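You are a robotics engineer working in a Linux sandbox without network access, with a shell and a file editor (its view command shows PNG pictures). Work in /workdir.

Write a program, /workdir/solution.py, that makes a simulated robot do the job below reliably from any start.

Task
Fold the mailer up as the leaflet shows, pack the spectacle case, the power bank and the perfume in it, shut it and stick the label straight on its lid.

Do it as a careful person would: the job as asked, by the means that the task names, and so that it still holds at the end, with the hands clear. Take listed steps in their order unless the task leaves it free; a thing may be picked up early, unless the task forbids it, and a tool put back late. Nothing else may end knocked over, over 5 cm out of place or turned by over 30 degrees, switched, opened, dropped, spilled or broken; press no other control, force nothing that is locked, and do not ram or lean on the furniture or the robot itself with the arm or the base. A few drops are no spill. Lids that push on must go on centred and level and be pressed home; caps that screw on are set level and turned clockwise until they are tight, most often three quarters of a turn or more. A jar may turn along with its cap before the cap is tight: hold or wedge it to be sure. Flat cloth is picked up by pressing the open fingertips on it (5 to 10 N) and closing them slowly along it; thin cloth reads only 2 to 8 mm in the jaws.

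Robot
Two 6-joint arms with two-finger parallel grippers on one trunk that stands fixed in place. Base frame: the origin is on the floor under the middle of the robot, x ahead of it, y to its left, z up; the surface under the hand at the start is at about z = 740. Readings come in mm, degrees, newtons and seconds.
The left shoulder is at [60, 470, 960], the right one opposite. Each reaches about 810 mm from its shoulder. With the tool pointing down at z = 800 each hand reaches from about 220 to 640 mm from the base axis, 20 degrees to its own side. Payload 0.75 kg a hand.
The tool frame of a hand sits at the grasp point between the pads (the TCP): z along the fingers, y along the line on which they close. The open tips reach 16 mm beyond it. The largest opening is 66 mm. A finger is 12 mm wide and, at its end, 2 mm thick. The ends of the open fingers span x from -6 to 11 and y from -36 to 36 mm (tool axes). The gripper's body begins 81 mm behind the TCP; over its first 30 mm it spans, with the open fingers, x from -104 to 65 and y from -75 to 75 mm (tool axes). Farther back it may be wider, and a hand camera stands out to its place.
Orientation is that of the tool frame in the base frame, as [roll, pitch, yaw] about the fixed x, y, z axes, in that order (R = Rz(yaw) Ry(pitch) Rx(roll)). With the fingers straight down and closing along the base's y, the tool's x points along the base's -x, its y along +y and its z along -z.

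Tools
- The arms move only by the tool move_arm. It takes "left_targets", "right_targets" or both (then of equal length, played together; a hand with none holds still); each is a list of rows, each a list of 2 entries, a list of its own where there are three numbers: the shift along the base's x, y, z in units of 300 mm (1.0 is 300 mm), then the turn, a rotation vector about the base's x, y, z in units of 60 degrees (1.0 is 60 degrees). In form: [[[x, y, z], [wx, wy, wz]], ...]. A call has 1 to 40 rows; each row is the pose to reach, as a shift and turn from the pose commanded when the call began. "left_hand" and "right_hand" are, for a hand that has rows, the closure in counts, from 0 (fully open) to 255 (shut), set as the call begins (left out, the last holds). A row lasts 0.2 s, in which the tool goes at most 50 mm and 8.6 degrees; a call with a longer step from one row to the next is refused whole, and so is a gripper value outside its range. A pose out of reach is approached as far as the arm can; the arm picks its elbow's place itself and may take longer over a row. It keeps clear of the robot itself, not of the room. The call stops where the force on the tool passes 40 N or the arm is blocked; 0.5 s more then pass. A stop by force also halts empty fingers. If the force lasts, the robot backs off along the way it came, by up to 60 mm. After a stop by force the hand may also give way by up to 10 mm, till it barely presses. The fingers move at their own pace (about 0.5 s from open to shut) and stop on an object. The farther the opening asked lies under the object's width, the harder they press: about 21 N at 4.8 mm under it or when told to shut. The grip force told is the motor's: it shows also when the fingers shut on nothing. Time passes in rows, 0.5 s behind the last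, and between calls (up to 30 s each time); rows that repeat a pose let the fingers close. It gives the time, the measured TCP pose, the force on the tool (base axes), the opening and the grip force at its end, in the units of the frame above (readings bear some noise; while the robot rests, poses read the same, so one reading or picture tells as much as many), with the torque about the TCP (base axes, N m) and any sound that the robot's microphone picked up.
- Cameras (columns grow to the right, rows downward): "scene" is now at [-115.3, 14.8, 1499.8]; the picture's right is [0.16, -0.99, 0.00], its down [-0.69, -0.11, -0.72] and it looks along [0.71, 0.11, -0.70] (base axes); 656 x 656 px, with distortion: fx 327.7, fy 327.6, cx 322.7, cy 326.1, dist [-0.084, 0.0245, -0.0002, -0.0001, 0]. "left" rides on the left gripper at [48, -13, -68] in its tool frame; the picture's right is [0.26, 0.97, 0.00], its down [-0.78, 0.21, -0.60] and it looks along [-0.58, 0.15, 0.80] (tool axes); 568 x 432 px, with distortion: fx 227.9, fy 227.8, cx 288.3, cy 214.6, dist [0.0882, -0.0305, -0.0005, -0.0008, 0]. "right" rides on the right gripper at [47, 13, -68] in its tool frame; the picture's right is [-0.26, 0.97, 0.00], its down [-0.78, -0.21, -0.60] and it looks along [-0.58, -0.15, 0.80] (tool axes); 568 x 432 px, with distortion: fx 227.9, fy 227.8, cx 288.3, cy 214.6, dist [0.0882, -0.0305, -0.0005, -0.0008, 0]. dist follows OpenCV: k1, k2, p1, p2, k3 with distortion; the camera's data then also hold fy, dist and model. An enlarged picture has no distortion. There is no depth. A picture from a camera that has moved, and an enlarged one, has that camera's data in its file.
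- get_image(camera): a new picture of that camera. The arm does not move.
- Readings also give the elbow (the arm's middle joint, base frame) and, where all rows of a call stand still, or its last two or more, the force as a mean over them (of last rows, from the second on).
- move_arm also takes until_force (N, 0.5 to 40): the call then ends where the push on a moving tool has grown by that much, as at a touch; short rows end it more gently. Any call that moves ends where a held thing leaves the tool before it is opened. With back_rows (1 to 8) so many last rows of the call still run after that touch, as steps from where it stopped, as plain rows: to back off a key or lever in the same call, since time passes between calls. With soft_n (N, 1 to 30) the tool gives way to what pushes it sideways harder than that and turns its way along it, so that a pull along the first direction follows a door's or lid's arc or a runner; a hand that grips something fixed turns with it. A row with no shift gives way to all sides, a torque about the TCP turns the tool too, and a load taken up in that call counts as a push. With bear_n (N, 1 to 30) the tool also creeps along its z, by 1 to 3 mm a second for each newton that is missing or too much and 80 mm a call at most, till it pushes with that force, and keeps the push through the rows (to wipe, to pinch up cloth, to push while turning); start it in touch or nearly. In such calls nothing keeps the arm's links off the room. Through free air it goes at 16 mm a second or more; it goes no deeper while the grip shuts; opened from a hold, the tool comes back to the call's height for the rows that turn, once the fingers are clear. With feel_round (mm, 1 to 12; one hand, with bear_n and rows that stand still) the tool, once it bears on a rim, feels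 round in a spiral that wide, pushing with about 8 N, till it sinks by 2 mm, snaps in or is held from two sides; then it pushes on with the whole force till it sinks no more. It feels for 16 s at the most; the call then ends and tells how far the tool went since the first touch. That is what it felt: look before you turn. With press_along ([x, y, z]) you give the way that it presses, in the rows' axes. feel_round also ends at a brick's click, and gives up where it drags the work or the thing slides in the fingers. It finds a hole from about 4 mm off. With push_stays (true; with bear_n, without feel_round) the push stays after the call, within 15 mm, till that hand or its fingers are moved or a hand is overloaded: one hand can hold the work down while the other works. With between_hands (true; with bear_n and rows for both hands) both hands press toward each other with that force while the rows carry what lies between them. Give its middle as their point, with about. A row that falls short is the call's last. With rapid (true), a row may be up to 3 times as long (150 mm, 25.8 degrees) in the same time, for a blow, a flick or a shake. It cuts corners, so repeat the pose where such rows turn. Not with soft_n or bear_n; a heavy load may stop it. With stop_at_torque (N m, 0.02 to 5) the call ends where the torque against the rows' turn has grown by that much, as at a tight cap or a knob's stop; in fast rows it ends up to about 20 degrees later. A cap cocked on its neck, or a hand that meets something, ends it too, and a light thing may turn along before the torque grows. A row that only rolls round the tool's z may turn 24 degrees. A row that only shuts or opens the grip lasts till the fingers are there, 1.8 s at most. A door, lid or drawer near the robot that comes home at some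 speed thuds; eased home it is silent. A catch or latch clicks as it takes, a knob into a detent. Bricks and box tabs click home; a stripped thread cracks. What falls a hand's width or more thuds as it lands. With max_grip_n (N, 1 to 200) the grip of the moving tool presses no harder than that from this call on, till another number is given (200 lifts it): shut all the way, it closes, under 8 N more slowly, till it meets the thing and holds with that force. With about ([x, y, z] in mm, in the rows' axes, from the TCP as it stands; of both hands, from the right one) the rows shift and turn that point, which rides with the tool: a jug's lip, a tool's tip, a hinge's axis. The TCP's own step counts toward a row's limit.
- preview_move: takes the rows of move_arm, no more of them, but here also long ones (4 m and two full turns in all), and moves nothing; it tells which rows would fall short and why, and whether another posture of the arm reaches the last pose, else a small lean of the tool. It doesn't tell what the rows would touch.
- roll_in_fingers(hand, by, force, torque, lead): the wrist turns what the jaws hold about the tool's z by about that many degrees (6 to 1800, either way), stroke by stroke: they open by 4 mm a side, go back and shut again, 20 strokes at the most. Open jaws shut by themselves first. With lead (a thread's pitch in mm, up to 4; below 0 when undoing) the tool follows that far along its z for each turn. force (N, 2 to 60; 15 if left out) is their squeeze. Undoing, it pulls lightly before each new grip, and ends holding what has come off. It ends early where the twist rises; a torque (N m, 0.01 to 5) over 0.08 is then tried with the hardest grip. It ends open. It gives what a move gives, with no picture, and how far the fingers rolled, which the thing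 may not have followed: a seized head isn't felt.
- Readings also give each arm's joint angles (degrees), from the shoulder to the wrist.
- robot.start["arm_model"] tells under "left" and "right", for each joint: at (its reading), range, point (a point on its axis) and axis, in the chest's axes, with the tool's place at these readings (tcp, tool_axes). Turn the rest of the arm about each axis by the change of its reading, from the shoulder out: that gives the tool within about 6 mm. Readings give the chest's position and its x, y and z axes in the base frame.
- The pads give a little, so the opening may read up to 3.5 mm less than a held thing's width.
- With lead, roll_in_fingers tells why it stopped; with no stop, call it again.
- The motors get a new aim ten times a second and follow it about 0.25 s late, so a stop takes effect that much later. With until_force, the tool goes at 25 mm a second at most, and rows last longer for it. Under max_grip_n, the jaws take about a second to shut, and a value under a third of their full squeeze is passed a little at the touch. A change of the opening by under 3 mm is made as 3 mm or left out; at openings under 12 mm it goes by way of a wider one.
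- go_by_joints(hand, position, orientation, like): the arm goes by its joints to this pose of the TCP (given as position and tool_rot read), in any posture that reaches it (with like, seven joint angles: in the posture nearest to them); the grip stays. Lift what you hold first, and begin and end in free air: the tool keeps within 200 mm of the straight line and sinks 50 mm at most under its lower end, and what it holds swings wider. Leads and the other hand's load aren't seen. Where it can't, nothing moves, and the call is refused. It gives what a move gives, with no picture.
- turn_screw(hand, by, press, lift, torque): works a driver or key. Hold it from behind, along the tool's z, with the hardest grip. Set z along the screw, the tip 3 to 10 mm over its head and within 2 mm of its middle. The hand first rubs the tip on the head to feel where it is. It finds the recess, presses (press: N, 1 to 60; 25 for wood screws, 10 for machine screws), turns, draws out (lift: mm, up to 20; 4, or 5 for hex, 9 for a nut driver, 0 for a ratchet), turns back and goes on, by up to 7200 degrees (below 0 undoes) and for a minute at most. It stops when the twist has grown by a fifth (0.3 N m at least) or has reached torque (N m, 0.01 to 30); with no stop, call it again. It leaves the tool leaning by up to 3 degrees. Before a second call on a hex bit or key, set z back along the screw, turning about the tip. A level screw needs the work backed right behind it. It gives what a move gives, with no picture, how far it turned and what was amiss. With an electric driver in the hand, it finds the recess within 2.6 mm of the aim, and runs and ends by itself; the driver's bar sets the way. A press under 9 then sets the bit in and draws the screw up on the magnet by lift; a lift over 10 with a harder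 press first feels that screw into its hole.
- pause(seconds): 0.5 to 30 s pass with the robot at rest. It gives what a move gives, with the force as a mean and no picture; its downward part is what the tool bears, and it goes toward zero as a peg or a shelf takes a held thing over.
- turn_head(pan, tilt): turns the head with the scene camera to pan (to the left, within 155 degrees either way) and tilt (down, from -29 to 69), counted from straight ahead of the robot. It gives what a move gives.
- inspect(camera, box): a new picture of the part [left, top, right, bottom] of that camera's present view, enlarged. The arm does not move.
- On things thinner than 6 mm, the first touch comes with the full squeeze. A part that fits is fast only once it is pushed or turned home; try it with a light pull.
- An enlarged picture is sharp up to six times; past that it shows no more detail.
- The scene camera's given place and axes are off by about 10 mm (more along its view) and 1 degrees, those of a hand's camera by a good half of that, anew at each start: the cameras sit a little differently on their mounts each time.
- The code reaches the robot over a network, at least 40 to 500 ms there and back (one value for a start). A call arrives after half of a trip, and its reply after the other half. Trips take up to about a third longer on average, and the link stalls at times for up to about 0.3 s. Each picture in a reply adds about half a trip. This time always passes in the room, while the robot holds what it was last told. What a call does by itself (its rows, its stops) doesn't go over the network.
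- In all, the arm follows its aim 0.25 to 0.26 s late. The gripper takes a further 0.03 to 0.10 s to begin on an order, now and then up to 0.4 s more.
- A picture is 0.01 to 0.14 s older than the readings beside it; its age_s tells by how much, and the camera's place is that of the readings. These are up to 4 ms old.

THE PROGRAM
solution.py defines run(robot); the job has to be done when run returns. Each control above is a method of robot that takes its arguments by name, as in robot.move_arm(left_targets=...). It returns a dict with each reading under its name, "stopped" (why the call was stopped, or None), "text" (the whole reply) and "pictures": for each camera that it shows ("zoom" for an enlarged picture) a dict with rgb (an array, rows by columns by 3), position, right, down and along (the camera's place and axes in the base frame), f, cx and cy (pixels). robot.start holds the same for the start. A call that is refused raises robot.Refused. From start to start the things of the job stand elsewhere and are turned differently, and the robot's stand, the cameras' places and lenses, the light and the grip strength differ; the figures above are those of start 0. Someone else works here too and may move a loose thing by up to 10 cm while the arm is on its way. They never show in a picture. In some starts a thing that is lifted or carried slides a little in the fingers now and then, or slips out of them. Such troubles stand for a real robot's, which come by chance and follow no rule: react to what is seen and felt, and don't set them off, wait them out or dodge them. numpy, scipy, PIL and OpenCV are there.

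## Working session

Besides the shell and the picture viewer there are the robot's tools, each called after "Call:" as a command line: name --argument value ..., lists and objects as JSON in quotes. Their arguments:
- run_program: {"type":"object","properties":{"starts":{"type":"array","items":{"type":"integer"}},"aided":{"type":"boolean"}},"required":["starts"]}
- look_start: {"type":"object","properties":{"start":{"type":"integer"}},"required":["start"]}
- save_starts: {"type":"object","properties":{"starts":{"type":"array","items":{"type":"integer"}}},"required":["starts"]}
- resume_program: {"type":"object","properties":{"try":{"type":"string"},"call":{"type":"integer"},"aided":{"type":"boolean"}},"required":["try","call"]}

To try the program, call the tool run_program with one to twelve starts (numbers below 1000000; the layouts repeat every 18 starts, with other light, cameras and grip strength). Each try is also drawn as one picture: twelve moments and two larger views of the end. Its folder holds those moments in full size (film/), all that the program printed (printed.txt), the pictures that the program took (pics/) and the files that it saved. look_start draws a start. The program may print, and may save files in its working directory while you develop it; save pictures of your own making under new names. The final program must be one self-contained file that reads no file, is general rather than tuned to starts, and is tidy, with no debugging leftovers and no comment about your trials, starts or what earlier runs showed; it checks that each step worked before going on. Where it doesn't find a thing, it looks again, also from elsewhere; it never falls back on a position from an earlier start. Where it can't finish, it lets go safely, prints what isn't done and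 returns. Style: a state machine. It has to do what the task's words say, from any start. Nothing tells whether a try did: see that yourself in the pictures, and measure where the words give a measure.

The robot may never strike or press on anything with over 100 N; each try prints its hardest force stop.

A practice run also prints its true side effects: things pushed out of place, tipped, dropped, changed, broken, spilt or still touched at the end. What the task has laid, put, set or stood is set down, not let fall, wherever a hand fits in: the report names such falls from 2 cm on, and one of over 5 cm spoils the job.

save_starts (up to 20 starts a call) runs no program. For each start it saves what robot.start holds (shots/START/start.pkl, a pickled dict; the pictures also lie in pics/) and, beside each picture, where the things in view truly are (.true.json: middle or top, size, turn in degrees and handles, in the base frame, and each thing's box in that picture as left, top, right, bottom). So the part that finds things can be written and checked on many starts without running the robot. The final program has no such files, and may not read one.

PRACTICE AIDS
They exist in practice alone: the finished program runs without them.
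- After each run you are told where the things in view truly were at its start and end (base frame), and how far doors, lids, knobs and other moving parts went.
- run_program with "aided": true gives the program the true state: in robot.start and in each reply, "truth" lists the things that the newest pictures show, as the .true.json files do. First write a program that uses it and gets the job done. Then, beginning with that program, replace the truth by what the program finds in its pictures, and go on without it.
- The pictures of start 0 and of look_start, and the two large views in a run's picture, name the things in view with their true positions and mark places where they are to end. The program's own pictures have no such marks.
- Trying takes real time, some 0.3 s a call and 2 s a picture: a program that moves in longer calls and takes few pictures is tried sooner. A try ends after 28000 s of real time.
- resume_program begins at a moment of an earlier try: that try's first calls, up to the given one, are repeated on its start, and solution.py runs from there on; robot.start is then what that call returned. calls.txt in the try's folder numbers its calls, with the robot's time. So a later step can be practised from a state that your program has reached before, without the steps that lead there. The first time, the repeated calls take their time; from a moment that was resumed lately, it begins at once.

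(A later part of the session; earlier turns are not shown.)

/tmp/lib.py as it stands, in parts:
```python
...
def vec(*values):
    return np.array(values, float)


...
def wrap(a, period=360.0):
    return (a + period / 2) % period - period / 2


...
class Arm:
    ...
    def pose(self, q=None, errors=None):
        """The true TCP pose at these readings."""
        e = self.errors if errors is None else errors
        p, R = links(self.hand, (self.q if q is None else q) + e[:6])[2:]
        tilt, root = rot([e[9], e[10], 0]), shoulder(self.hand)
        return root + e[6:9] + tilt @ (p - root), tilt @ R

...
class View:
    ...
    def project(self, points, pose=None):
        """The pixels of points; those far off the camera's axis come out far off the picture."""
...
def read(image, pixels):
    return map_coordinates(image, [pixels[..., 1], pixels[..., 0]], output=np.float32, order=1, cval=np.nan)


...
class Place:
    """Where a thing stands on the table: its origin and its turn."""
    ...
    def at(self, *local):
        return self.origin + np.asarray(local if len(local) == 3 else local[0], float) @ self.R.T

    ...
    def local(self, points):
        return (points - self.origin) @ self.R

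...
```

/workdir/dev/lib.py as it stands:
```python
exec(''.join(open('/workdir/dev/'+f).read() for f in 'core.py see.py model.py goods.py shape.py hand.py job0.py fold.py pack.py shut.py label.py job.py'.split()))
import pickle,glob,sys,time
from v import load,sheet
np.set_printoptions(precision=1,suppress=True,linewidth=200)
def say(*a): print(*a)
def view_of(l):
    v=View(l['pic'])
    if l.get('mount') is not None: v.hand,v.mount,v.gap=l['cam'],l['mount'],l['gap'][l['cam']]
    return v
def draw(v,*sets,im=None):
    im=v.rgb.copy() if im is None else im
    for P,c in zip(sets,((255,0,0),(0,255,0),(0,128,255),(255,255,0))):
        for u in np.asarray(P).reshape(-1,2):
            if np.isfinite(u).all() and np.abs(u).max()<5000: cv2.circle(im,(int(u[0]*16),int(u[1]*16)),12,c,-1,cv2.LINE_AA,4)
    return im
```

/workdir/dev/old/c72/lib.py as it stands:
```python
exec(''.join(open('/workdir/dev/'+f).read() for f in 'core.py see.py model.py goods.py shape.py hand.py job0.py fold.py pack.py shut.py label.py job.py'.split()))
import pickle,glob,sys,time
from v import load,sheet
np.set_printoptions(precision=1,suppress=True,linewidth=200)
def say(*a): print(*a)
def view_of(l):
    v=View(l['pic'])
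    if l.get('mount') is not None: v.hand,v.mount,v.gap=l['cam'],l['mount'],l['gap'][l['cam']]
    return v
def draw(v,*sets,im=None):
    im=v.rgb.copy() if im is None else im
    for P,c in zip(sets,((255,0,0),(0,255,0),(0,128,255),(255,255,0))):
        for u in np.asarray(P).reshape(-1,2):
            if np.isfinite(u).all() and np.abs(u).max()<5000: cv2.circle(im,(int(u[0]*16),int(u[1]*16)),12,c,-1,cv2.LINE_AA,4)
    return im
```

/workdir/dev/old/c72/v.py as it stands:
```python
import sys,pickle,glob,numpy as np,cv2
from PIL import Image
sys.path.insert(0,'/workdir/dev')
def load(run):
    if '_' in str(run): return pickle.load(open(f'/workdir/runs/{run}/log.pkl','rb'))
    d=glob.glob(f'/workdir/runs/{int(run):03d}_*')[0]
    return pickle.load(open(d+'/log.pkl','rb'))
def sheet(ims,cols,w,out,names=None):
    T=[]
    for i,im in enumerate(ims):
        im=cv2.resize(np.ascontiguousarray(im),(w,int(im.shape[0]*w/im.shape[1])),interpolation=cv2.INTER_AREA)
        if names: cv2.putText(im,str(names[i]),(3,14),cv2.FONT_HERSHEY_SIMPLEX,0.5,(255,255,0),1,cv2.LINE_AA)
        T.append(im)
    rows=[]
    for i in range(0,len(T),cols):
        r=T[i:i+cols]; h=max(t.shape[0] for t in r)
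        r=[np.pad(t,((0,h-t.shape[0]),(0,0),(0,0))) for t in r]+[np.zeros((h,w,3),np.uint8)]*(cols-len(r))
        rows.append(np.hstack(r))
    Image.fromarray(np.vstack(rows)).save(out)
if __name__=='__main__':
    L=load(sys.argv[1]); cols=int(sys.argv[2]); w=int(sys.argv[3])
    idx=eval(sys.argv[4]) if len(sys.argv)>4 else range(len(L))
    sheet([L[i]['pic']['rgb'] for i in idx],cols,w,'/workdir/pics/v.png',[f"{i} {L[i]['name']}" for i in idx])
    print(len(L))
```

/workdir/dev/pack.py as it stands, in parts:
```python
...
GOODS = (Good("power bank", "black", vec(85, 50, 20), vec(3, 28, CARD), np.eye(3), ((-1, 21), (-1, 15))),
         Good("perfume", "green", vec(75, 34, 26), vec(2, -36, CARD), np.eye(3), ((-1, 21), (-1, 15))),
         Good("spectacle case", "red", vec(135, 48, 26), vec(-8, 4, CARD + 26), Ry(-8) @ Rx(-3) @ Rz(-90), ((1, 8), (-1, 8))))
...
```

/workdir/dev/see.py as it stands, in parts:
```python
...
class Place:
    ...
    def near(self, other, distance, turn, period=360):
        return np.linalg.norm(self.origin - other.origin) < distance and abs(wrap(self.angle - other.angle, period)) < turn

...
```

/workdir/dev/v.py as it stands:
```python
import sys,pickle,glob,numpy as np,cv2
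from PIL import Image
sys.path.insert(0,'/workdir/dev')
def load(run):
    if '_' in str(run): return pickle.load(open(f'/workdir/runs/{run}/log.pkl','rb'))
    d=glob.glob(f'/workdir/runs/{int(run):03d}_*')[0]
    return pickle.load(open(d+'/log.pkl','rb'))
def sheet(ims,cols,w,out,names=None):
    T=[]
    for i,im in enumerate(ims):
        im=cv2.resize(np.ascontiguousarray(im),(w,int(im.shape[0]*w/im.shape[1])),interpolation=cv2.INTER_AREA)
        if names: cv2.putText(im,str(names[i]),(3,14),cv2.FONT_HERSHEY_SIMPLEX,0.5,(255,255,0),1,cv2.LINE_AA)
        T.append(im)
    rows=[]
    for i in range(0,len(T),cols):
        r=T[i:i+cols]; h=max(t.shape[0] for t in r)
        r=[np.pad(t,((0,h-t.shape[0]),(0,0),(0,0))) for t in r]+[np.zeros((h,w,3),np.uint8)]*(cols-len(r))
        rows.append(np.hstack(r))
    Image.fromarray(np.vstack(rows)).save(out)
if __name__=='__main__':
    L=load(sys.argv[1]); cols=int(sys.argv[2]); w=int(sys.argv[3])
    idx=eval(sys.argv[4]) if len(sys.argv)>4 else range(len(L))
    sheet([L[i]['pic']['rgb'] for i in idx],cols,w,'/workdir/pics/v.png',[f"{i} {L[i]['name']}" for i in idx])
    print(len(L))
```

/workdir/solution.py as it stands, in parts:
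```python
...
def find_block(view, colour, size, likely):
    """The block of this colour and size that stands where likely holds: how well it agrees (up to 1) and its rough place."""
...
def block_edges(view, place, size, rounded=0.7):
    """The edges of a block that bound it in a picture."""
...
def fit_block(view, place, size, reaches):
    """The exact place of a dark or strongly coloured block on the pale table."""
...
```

View /workdir/pics/v.png

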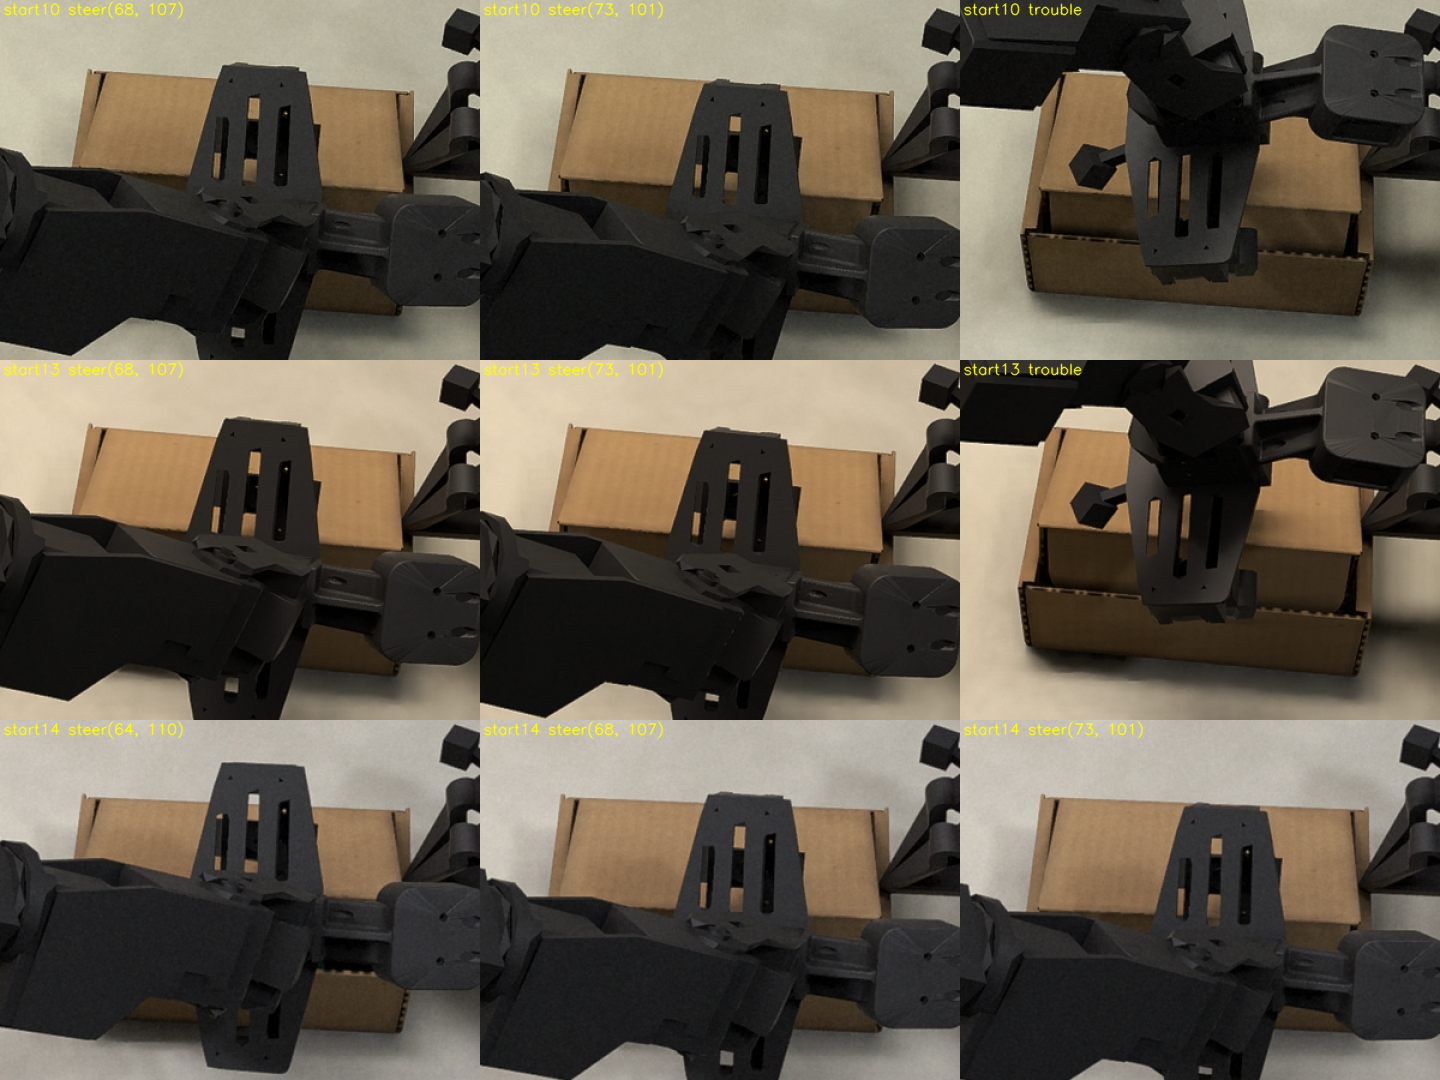

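```bash
cd /workdir/dev && cat > t43.py <<'E'
exec(open('lib.py').read())
for run in sys.argv[1:]:
    L=load(run); print('#',run); last=None
    for i,l in enumerate(L):
        T=l.get('truth')
        if not T or 'mailer' not in T: continue
        m=T['mailer']; P=Place(*m['centre'][:2],m['yaw']+90); o=[]
        for n in ('power bank','perfume','spectacle case'):
            t=T.get(n)
            if t and t['t']==m['t']:
                c=P.local(vec(*t['centre']))
                if np.abs(c[:2]).max()<90 and c[2]<75: o.append(f"{n[:3]} {c[0]:.0f},{c[1]:.0f},{c[2]:.0f} a{wrap(t['yaw']-P.angle,90):.0f}")
        key=[x for x in o if x.startswith('spe')]
        if key and (last is None or np.abs(vec(*map(float,key[0].split()[1].split(',')))-last).max()>2):
            print(i,l['name'],o,np.round(m['centre'][:2])); last=vec(*map(float,key[0].split()[1].split(',')))
E
python3 t43.py 078_start10 078_start13 078_start14 078_start1 078_start15 077_start6 076_start2 076_start9; awk '/## [0-9]* pack the spec/{p=1} /## [0-9]* fold the tuck/{p=0} p' ../runs/078_start10/out.txt | grep -v checkpoint | sed 's/[a-z]*=[-0-9]*? //g; s/ [lr][a-z][a-z]=[0-9]*//g' | cut -c1-130
```

```text
# 078_start10
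72 set ['pow -0,28,13 a0', 'per -1,-34,16 a0', 'spe -13,22,43 a0'] [365.  17.]
73 see ectacle case ['pow -0,28,13 a-1', 'per -1,-34,16 a0', 'spe -12,21,39 a0'] [363.  18.]
87 steer(59, 112) ['pow 1,28,13 a-1', 'per -0,-34,16 a0', 'spe -7,21,39 a-1'] [363.  18.]
88 steer(64, 110) ['pow -0,27,13 a-1', 'per -0,-34,16 a0', 'spe -5,22,45 a0'] [363.  18.]
91 steer(73, 101) ['pow 2,15,13 a5', 'per -0,-34,16 a0', 'spe -6,18,42 a16'] [363.  18.]
92 trouble ['pow 5,8,13 a4', 'per -0,-36,16 a3', 'spe -15,22,41 a2'] [363.  18.]
# 078_start13
75 set ['pow 4,27,13 a0', 'per 2,-36,16 a-3', 'spe -12,24,60 a2'] [380.  18.]
76 see ectacle case ['pow 4,27,13 a0', 'per 2,-36,16 a-3', 'spe -19,21,39 a0'] [379.  19.]
91 steer(64, 110) ['pow 5,27,13 a0', 'per 2,-35,16 a-4', 'spe -17,22,44 a0'] [379.  19.]
92 steer(68, 107) ['pow 5,26,13 a0', 'per 2,-35,16 a-4', 'spe -17,23,48 a0'] [379.  19.]
96 see shut the lid ['pow 4,22,13 a0', 'per 2,-36,16 a-3', 'spe -17,19,39 a3'] [381.  24.]
# 078_start14
76 set ['pow 4,28,13 a1', 'per 3,-36,16 a1', 'spe -10,13,42 a1'] [376.  22.]
77 see ectacle case ['pow 4,28,13 a1', 'per 3,-36,16 a1', 'spe -10,13,39 a1'] [376.  22.]
81 see e right wing ['pow 4,29,13 a1', 'per 3,-34,16 a1', 'spe -10,16,39 a-1'] [376.  22.]
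# 078_start1
75 set ['pow 4,30,13 a1', 'per 2,-31,16 a1', 'spe -9,14,42 a0'] [387.  24.]
78 see he left wing ['pow 3,30,13 a1', 'per 1,-32,16 a1', 'spe -9,11,40 a-1'] [387.  25.]
81 rolled ['pow 3,31,13 a1', 'per 2,-31,16 a1', 'spe -9,14,40 a-1'] [388.  24.]
# 078_start15
86 set ['pow 0,29,13 a-1', 'per -1,-34,16 a-1', 'spe -10,13,42 a-2'] [386.  17.]
90 squeezed ['pow 1,30,13 a0', 'per -2,-33,16 a0', 'spe -10,13,39 a-1'] [385.  17.]
127 open ['pow 1,30,13 a-1', 'per -2,-33,16 a0', 'spe -12,16,39 a-1'] [385.  17.]
# 077_start6
72 set ['pow -1,31,13 a-1', 'per 1,-33,16 a-1', 'spe -12,6,44 a-2'] [381.  15.]
73 see ectacle case ['pow -1,30,13 a-1', 'per 1,-33,16 a-1', 'spe -10,5,40 a-1'] [380.  16.]
112 held ['pow 0,31,13 a-1', 'per 2,-32,16 a-2', 'spe -9,8,40 a-1'] [380.  16.]
# 076_start2
73 set ['pow 8,31,13 a0', 'per 3,-33,16 a0', 'spe -9,16,42 a-2'] [385.  27.]
74 see ectacle case ['pow 8,31,13 a0', 'per 3,-33,16 a0', 'spe -8,16,39 a-1'] [385.  27.]
# 076_start9
77 set ['pow 4,27,13 a-1', 'per -2,-36,16 a-1', 'spe -12,23,44 a0'] [375.  23.]
78 see ectacle case ['pow 4,26,13 a-1', 'per -2,-37,16 a-1', 'spe -10,21,39 a-1'] [374.  24.]
94 steer(68, 108) ['pow 4,26,13 a0', 'per -1,-36,16 a0', 'spe -11,22,46 a0'] [374.  24.]
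96 see shut the lid ['pow 4,15,13 a3', 'per -1,-37,16 a0', 'spe -15,16,38 a0'] [374.  28.]
124 pressed ['pow 9,6,13 a3', 'per 1,-43,16 a1', 'spe -11,12,38 a3'] [277. -37.]
## 18 pack the spectacle case 600.5
   seek spectacle case None 0.8 [277.2 438.3 740. ] 132
   sight left 0.7
   fit 130 [-3.6  1.7  0. ] -5.1
   sight left 0.8
   fit 40 [-10.4  16.9   0. ] -0.0
   sight left 0.7
   fit 40 [-0.5  0.5  0. ] -0.0
   down [-1.8 -0.4 -0.5] [1.5 0.  2.2]
   down [-0.9 -0.6  0.2] [0.9 0.6 1.3]
   down [-0.8 -0.8  0.1] [1.2 0.5 2.3]
   gripped l [-116.2  439.    11.6] F [2.6 0.5 5.9] g 47.7
   over 71 l [-23.3   4.7  87.7] F [-3.1  4.3 -1. ] g 47.7 bw=89 fw=89 [365.  14.  -1.] t 0
   set 72 l [-11.2   6.6  37. ] F [0.2 0.  2.1] g 47.7 bw=89 fw=89 [365.  17.  -1.] t 0
   see 73 [375.   19.9  -0.1] [12.   1.9  0.5] 0.002/5? tilt 0
   packed 0.5
## 19 fold the left wing 643.5
   held r [-11.2  19.6  57.2] F [-1.9  0.9 16.1] g 0.0
   behind l [ 89.3 123.3 123. ] F [-4.5  0.6  2.2] g 65.6
   led l [ 38.4 123.6 116.4] F [ 4.5 -1.3 -4.3] g 65.3
   led l [ 24.2 115.9 113. ] F [-2.   3.6  1. ] g 65.3
   led l [ 13.5  88.5 114.4] F [-2.6  2.7  1.1] g 65.6
   led l [ 30.5  63.3 120.1] F [-4.1  4.1  0.9] g 65.9
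   squeezed 74 l [ 58.3  58.7 119. ] F [ 5.9 -1.2 -0.2] g 5.8 bw=89 fw=89 [363.  18.  -1.] t 0
   see 75 [375.2  19.9  -0.2] [12.2  1.9  0.6] 0.000/5? left wing=90/91 tilt 0
## 20 fold the right wing 685.4
   held l [-11.5  22.6  53.1] F [ 0.7 -0.4 10.8] g 0.0
   behind r [ 89.8 123.6 122.5] F [ 0.9 -0.4 -0.2] g 65.9
   led r [ 38.8 125.  114.9] F [ 4.9 -1.9 -4.1] g 65.6
   led r [ 23.3 115.3 113.2] F [-1.3  3.9  2.5] g 65.6
   led r [ 11.9  87.  114.9] F [-3.9  3.9  0.9] g 65.9
   led r [ 31.1  62.8 120.4] F [-3.8  4.   1. ] g 65.9
   squeezed 76 r [ 60.   58.3 120.8] F [ 2.8  0.9 -0.7] g 5.8 bw=88 fw=89 [363.  18.  -1.] t 0
   see 77 [375.1  19.9  -0.3] [12.1  1.9  0.3] 0.004/3? right wing=99/91 tilt 0
```

```bash
cd /workdir/dev && cat > t44.py <<'E'
exec(open('lib.py').read())
g=GOODS[2]; ims=[];N=[]
for run in '078_start10 078_start13 078_start14 078_start1 078_start15 077_start6 076_start2 076_start9'.split():
    L=load(run); last=None
    for i,l in enumerate(L):
        if l['name']!='pack the spectacle case' or 'pic' not in l or not l.get('cam'): continue
        v=view_of(l); t=l['truth'][g.name]; P=Place(*t['centre'][:2],t['yaw'])
        sc,p=find_block(v,g.colour,g.size,lambda x,y:np.hypot(x-P.origin[0],y-P.origin[1])<140)
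        if p is None: print(run,i,'none'); continue
        f=fit_block(v,last if last and p.near(last,12,10,180) else p,g.size,(16,8,5,4) if l['cam']=='left' else (8,5,3)); last=f
        s=np.sign(P.local(v.pose[0])[0])
        print(run,i,l['cam'],round(v.pose[0][2]),round(sc,2),'rough',s*P.local(p.origin)[:2],'fit',s*P.local(f.origin)[:2],t['size'] if i%50==0 else '')
        if l['cam']=='left' and run in('078_start10','078_start13','078_start15'):
            ims.append(draw(v,v.project(f.at(block_edges(v,f,g.size)[0])))); N.append(f'{run[4:]} {i}')
print(t)
sheet(ims[:9],3,480,'/workdir/pics/v.png',N)
E
python3 t44.py
```

```text
078_start10 67 scene 1461 0.81 rough [ 5.6 10.9] fit [6.9 9.5] 
078_start10 68 left 966 0.74 rough [11.3 -8.7] fit [-3.5 -7.4] 
078_start10 69 left 877 0.84 rough [20.1 -9.5] fit [16.3 -8. ] 
078_start10 70 left 878 0.65 rough [15.7 -9.3] fit [17.  -7.8] 
078_start13 70 scene 1474 0.71 rough [ 0.  -0.6] fit [0.2 5.6] 
078_start13 71 left 969 0.74 rough [14. -0.] fit [-0.1  1.3] 
078_start13 72 left 879 0.84 rough [22.6  0. ] fit [23.2  0.5] 
078_start13 73 left 880 0.65 rough [17.4  0.1] fit [24.   0.3] 
078_start14 72 scene 1483 0.68 rough [-26.1  -1.2] fit [-26.3   0.9] 
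078_start14 73 left 961 0.89 rough [-3.7  2.9] fit [6.2 1.5] 
078_start14 74 left 870 0.88 rough [ 8.3 -2.3] fit [-4.6 -1.6] 
078_start1 71 scene 1463 0.77 rough [ 3.1 13.8] fit [-2.  14.6] 
078_start1 72 left 967 0.7 rough [15.4  7.6] fit [6. 8.] 
078_start1 73 left 877 0.71 rough [22.4  8.6] fit [9.1 7.4] 
078_start15 76 scene 1464 0.76 rough [ 1.9 -6.5] fit [  6.7 -11.3] 
078_start15 77 left 963 0.79 rough [19.   3.3] fit [7.2 5. ] 
078_start15 78 left 876 0.26 rough [52.   1.6] fit [49.   1.6] 
078_start15 79 scene 1464 0.41 rough [32.1 -7.3] fit [30.4 -8.4] 
078_start15 82 scene 1464 0.75 rough [-0.3 -7.3] fit [ 1.2 -8.4] 
078_start15 83 left 961 0.76 rough [19.7  2.6] fit [7.6 3.4] 
078_start15 84 left 873 0.85 rough [26.9  2.7] fit [9.8 2.4] 
077_start6 68 scene 1469 0.68 rough [-1.6  1.4] fit [-1.1 -6.6] 
077_start6 69 left 954 0.92 rough [12.1  3.1] fit [4.  5.3] 
077_start6 70 left 866 0.87 rough [25.3  2. ] fit [4.  4.6] 
076_start2 69 scene 1465 0.85 rough [-2.7 12.8] fit [ 4.3 12.3] 
076_start2 70 left 956 0.69 rough [15.3  7.2] fit [6.5 8.6] 
076_start2 71 left 867 0.8 rough [23.3  8.6] fit [9.9 7.2] 
076_start9 72 scene 1459 0.77 rough [15.8  8.3] fit [9.2 5.5] 
076_start9 73 left 969 0.74 rough [ 6.5 -9.2] fit [-7.8 -7.5] 
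076_start9 74 left 879 0.87 rough [ 13.8 -10.3] fit [12.  -8.6] 
076_start9 75 left 878 0.68 rough [11.6 -9.5] fit [12.7 -8.6] 
{'name': 'spectacle case', 'centre': [258.0, 424.0, 753.0], 'size': [135.0, 48.0, 26.0], 'yaw': 137.0, 'tilt': 0, 'foot_top_z': [740.0, 766.0], 't': 750.8}
```

View /workdir/pics/v.png

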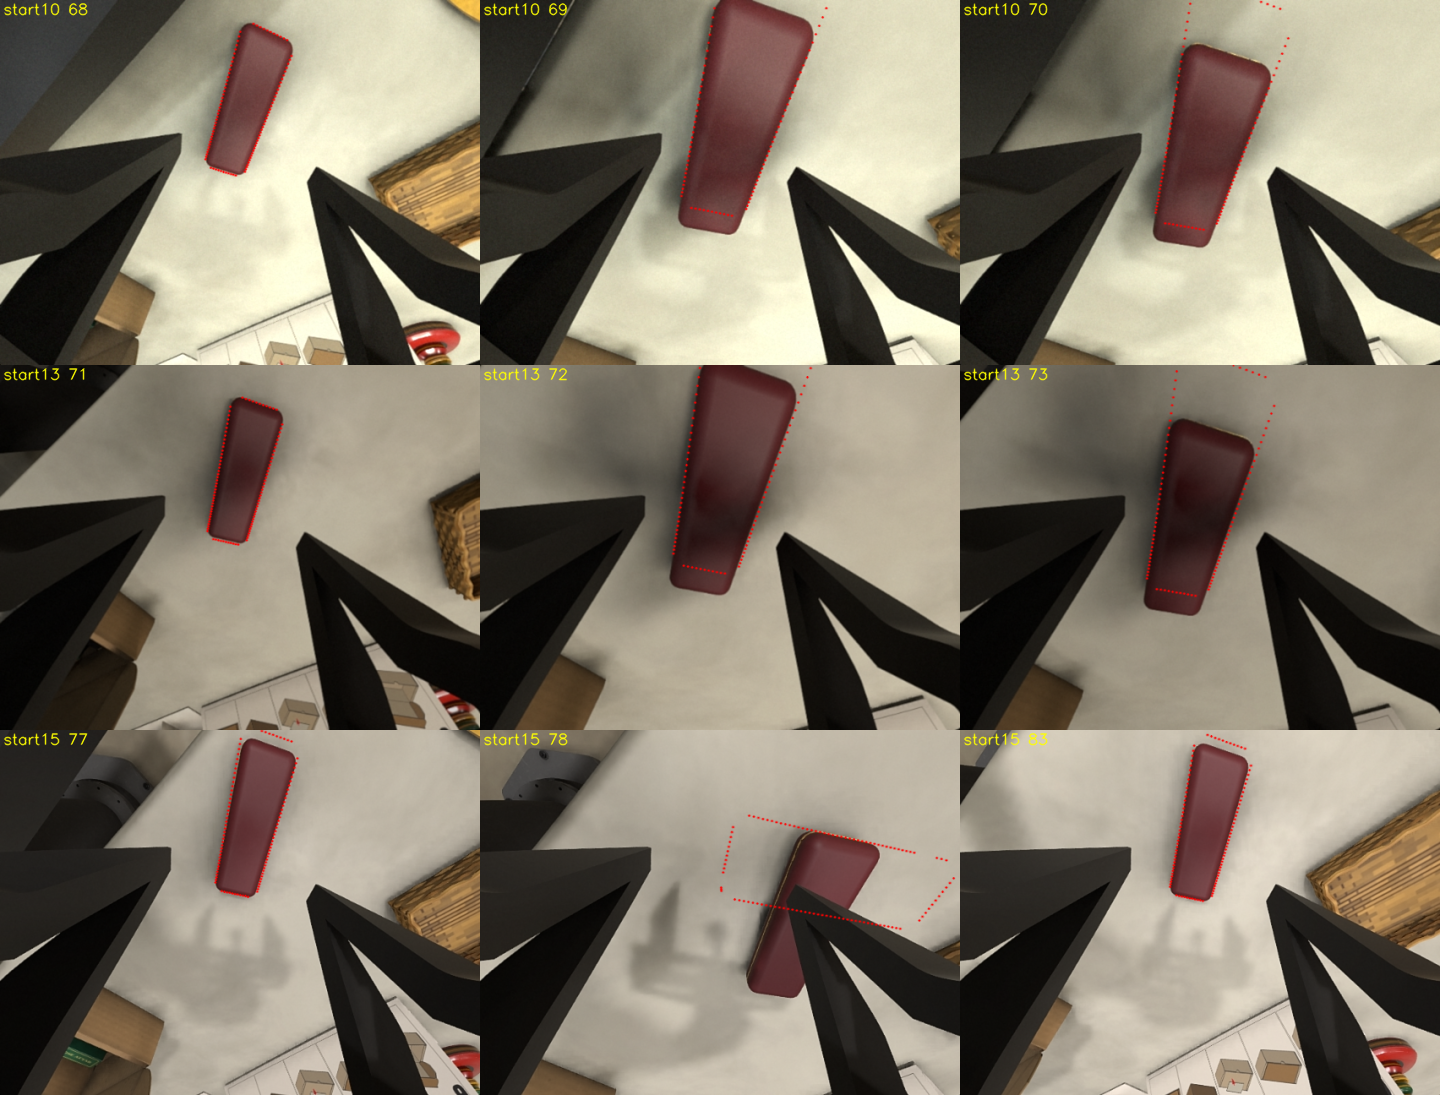

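```bash
cd /workdir/dev && awk '/## [0-9]* raise the back/{p=1} p' ../runs/078_start9/out.txt | grep -v "checkpoint\|pressed\|pry\|level\|led " | sed 's/[a-z]*=[-0-9]*? //g' | cut -c1-170; grep -h "swept.*lid=" ../runs/078*/out.txt | grep -v fw= | sed 's/[a-z]*=[-0-9]*? //g' | cut -c1-120
```

```text
## 4 raise the back wall 199.1 lid=5?
   under l [210.5 105.8   4.2] F [ 6.8 -4.1 -2.5] g 65.9
   swept 30 l [ 24.9 103.3  95.1] F [6.  3.  7.5] g 65.9 bw=98 llw=28 lid=19 [308.  -1.  21.] t 0
   see 31 [314.3  -1.4  20.6] [ 7.3  0.6 -0.2] 0.025 back=33/44? tilt 0
## 5 lift the front wall 243.1 llw=10 lid=8?
   dragged [ 29.9 146.6   5.8] [ 30.6 143.    6.4]
   see 32 [393.5   4.    6.4] [ 6.5  0.  -0.6] 0.007 back=29/44? tilt 0
   dragged [ 29.2 147.7   4.7] [ 23.4 136.7   6.5]
   see 33 [409.1  12.1  -1.6] [ 7.1  0.1 -0.7] 0.011 back=31/44? tilt 0
   pried 34 l [-98.5 -19.2  32.9] F [-3.5  2.4  0.3] g 65.9 bw=31 fw=9 lid=7 rfe=1 [403.  13.  -1.] t 0
   see 35 [410.   13.2  -1.6] [ 7.   0.2 -0.6] 0.014 front=8/9 back=31/31 tilt 0
   pried 36 l [-92.7 -19.8  34.9] F [-8.7  2.8  1.4] g 65.9 bw=31 fw=57 lid=7 [403.  13.  -1.] t 0
   see 37 [409.9  13.   -1.6] [ 6.9 -0.  -0.6] 0.015 front=25/26 back=31/31 tilt 0
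## 6 raise the front wall 316.6 bw=31 fw=26 lid=7
   under l [-115.9   20.4    4.9] F [-2.3  3.3  1. ] g 65.9
   swept 38 l [-26.6  23.4  32.3] F [-6.8  5.5  6.9] g 65.9 bw=31 fw=138 lbe=-2 lfe=-6 rfe=-6 [403.  13.  -1.] t 0
   see 39 [410.1  13.2  -1.8] [ 6.1  0.2 -0.4] 0.010 back=31/31? left front ear=-43/-42 right front ear=-40/-42 front=92/92? tilt 0
## 7 fold the right front ear 346.4 lbe=-2 lfe=-42 rfe=-42
   squeezed 40 r [-55.7  64.7  29.1] F [-4.1  3.1  2.5] g 14.8 bw=31 fw=90 lfe=-42 rfe=161 [402.  12.  -2.] t 0
   see 41 [408.3  13.2  -2.8] [ 6.3  1.2 -0.5] 0.010 back=32/31 right front ear=89/88 tilt 0
## 8 fold the right back ear 372.3 bw=31 fw=90 lbe=-1 lfe=-42 rfe=88
   under r [ 88.8 149.8   9.1] F [-3.6  5.2  1.1] g 65.9
   over 42 r [76.8 59.5 26.3] F [-2.   2.4  1.9] g 65.5 bw=31 fw=90 lfe=-42 lid=7 rbe=164 rfe=88 [403.  15.  -1.] t 0
   see 43 [409.9  15.4  -1.6] [ 6.9  0.4 -0.6] 0.011 back=31/31 right back ear=84/86 tilt 0
## 9 fold the left front ear 388.8 bw=31 fw=90 lfe=-42 rbe=86 rfe=88
   squeezed 44 l [-53.   67.3  31.6] F [-3.6  3.4  1.4] g 14.8 fw=90 lbe=-1 lfe=157 rbe=86 rfe=88 [402.  14.  -1.] t 0
   see 45 [408.7  15.   -1.8] [ 6.7  1.  -0.5] 0.010 back=31/31 left front ear=91/86 tilt 0
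## 10 fold the left back ear 422.2 bw=31 fw=90 lfe=86 rbe=86 rfe=88
   under l [ 87.4 149.9   9.4] F [-3.8  4.5  1.2] g 65.9
   over 46 l [76.9 61.5 26.3] F [-3.8  3.4  2.1] g 65.9 bw=29 fw=90 lbe=158 lfe=86 llw=10 lid=7 rbe=86 rfe=88 [403.  13.  -2.] t 0
   see 47 [409.6  14.   -2.5] [ 6.6  1.  -0.7] 0.010 back=30/30? left back ear=81/82 tilt 0
## 11 raise the left flap 438.2 fw=90 lbe=82 lfe=86 rbe=86 rfe=88
   see 48 [388.  -29.1 -15.9] [ 7.   1.9 -0.9] 0.005 back=30/30 tilt 0
   under l [ -9.1 215.7  11. ] F [ 1.   0.9 -3.3] g 65.9
   down l [ -9.1 213.7  12.1] F [-0.3  0.3 -2.1] g 65.9
   see 50 [391.6 -45.7 -17.8] [38.6 -8.7 -0.8] 0.135 back=-4/30? left outer=42/44 left top=40/39 tilt 37
   see 51 [407.9 -51.  -17.7] [ 56.9 -15.   -0.7] 0.227 back=100/30? left outer=38/44 left top=46/39 tilt 35
TROUBLE raise the left flap: the mailer does not look as it should
   trouble 52 l [-11.3 135.4 172.3] F [ 0.9 -0.  -1.7] g 65.9 fw=84 lbe=82 lfe=86 liw=1 low=44 lwt=39 rbe=86 rfe=86 [351. -36. -17.] t 35
   see 53 [414.5 -34.7 -18. ] [63.5  1.3 -1.2] 0.221 back=-14/30? left outer=50/44 left top=45/39 tilt 35
   see 54 [412.4 -28.8 -21.4] [61.4  7.2 -4.5] 0.213 back=-13/30? left outer=94/44 left top=51/39 tilt 35
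TROUBLE raise the left flap: the mailer does not look as it should
   trouble 55 l [-111.5  311.7  160.6] F [ 3.   0.9 -0.3] g 65.9 liw=1 low=44 lwt=39 rbe=86 rfe=86 [351. -36. -17.] t 35
END raise the left flap liw=1 low=44 lwt=39 rbe=86 rfe=86
real 855 robot 488.5 calls 322
   swept 29 l [ 20.7 101.3  96.7] F [ 4.5 -0.9  6.6] g 65.9 bw=101 llw=18 lid=18 [308.  -8.  23.] t 0
   swept 26 l [ 25.9 100.4  97.5] F [ 7.1  2.7 10.5] g 65.9 bw=98 llw=28 lid=21 [302.  -5.  24.] t 0
   swept 34 l [ 20.2 105.9  90.9] F [5.5 1.1 3.7] g 66.0 bw=102 llw=24 lid=16 [306.  -6.  23.] t 0
   swept 29 l [ 25.1 101.1  95.8] F [7.5 2.9 8.9] g 66.0 bw=98 llw=27 lid=20 [316.  -3.  22.] t 0
   swept 30 l [ 24.8 101.1  96.8] F [6.3 1.8 8.3] g 66.1 bw=99 llw=27 lid=20 [307.  -9.  24.] t 0
   swept 34 l [ 27.2 105.2  90. ] F [6.1 1.5 3.6] g 66.0 bw=100 llw=25 lid=18 [310.  -3.  21.] t 0
   swept 32 l [ 22.5 100.2  99.1] F [ 5.5 -0.8  7.5] g 66.0 bw=101 llw=23 lid=18 [310.   1.  20.] t 0
   swept 30 l [ 24.9 103.3  95.1] F [6.  3.  7.5] g 65.9 bw=98 llw=28 lid=19 [308.  -1.  21.] t 0
```

```bash
cd /workdir/dev && grep -h "curled" ../runs/078_start{9,10,1}/out.txt | sed 's/[a-z]*=[-0-9]*? //g' | cut -c1-170; python3 v.py 078_start9 3 400 "[48,49,50]"
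```

```text
   curled 49 l [-7.7 60.3 65.6] F [-3.2  2.4  3.7] g 65.9 bw=30 fw=91 lbe=90 lfe=90 liw=13 low=90 lwt=80 rfe=88 row=1 [380. -33. -16.] t 0
   curled 44 l [-8.1 61.  66.1] F [-3.4  2.1  7.1] g 65.6 bw=34 fw=90 lbe=95 lfe=91 liw=39 low=90 lwt=63 rfe=88 row=1 [380. -13. -16.] t 0
   curled 49 r [-9.4 61.  63.4] F [-4.   3.6  3.3] g 65.9 fw=90 lbe=90 lfe=90 liw=100 low=90 lwt=80 rfe=90 riw=10 row=90 rwt=93 [373. 119.  14.] t 0
   curled 48 l [-8.1 61.9 67.9] F [-5.1  4.2  6.2] g 65.6 bw=35 fw=90 lbe=95 lfe=90 liw=38 low=90 lwt=60 rfe=86 row=1 [385.   2. -15.] t 0
   curled 53 r [-7.4 60.9 62.9] F [-3.6  3.6  3.2] g 65.6 fw=90 lbe=90 lfe=90 liw=100 low=90 lwt=81 rfe=90 riw=11 row=90 rwt=86 [392. 130.  15.] t 0
56
```

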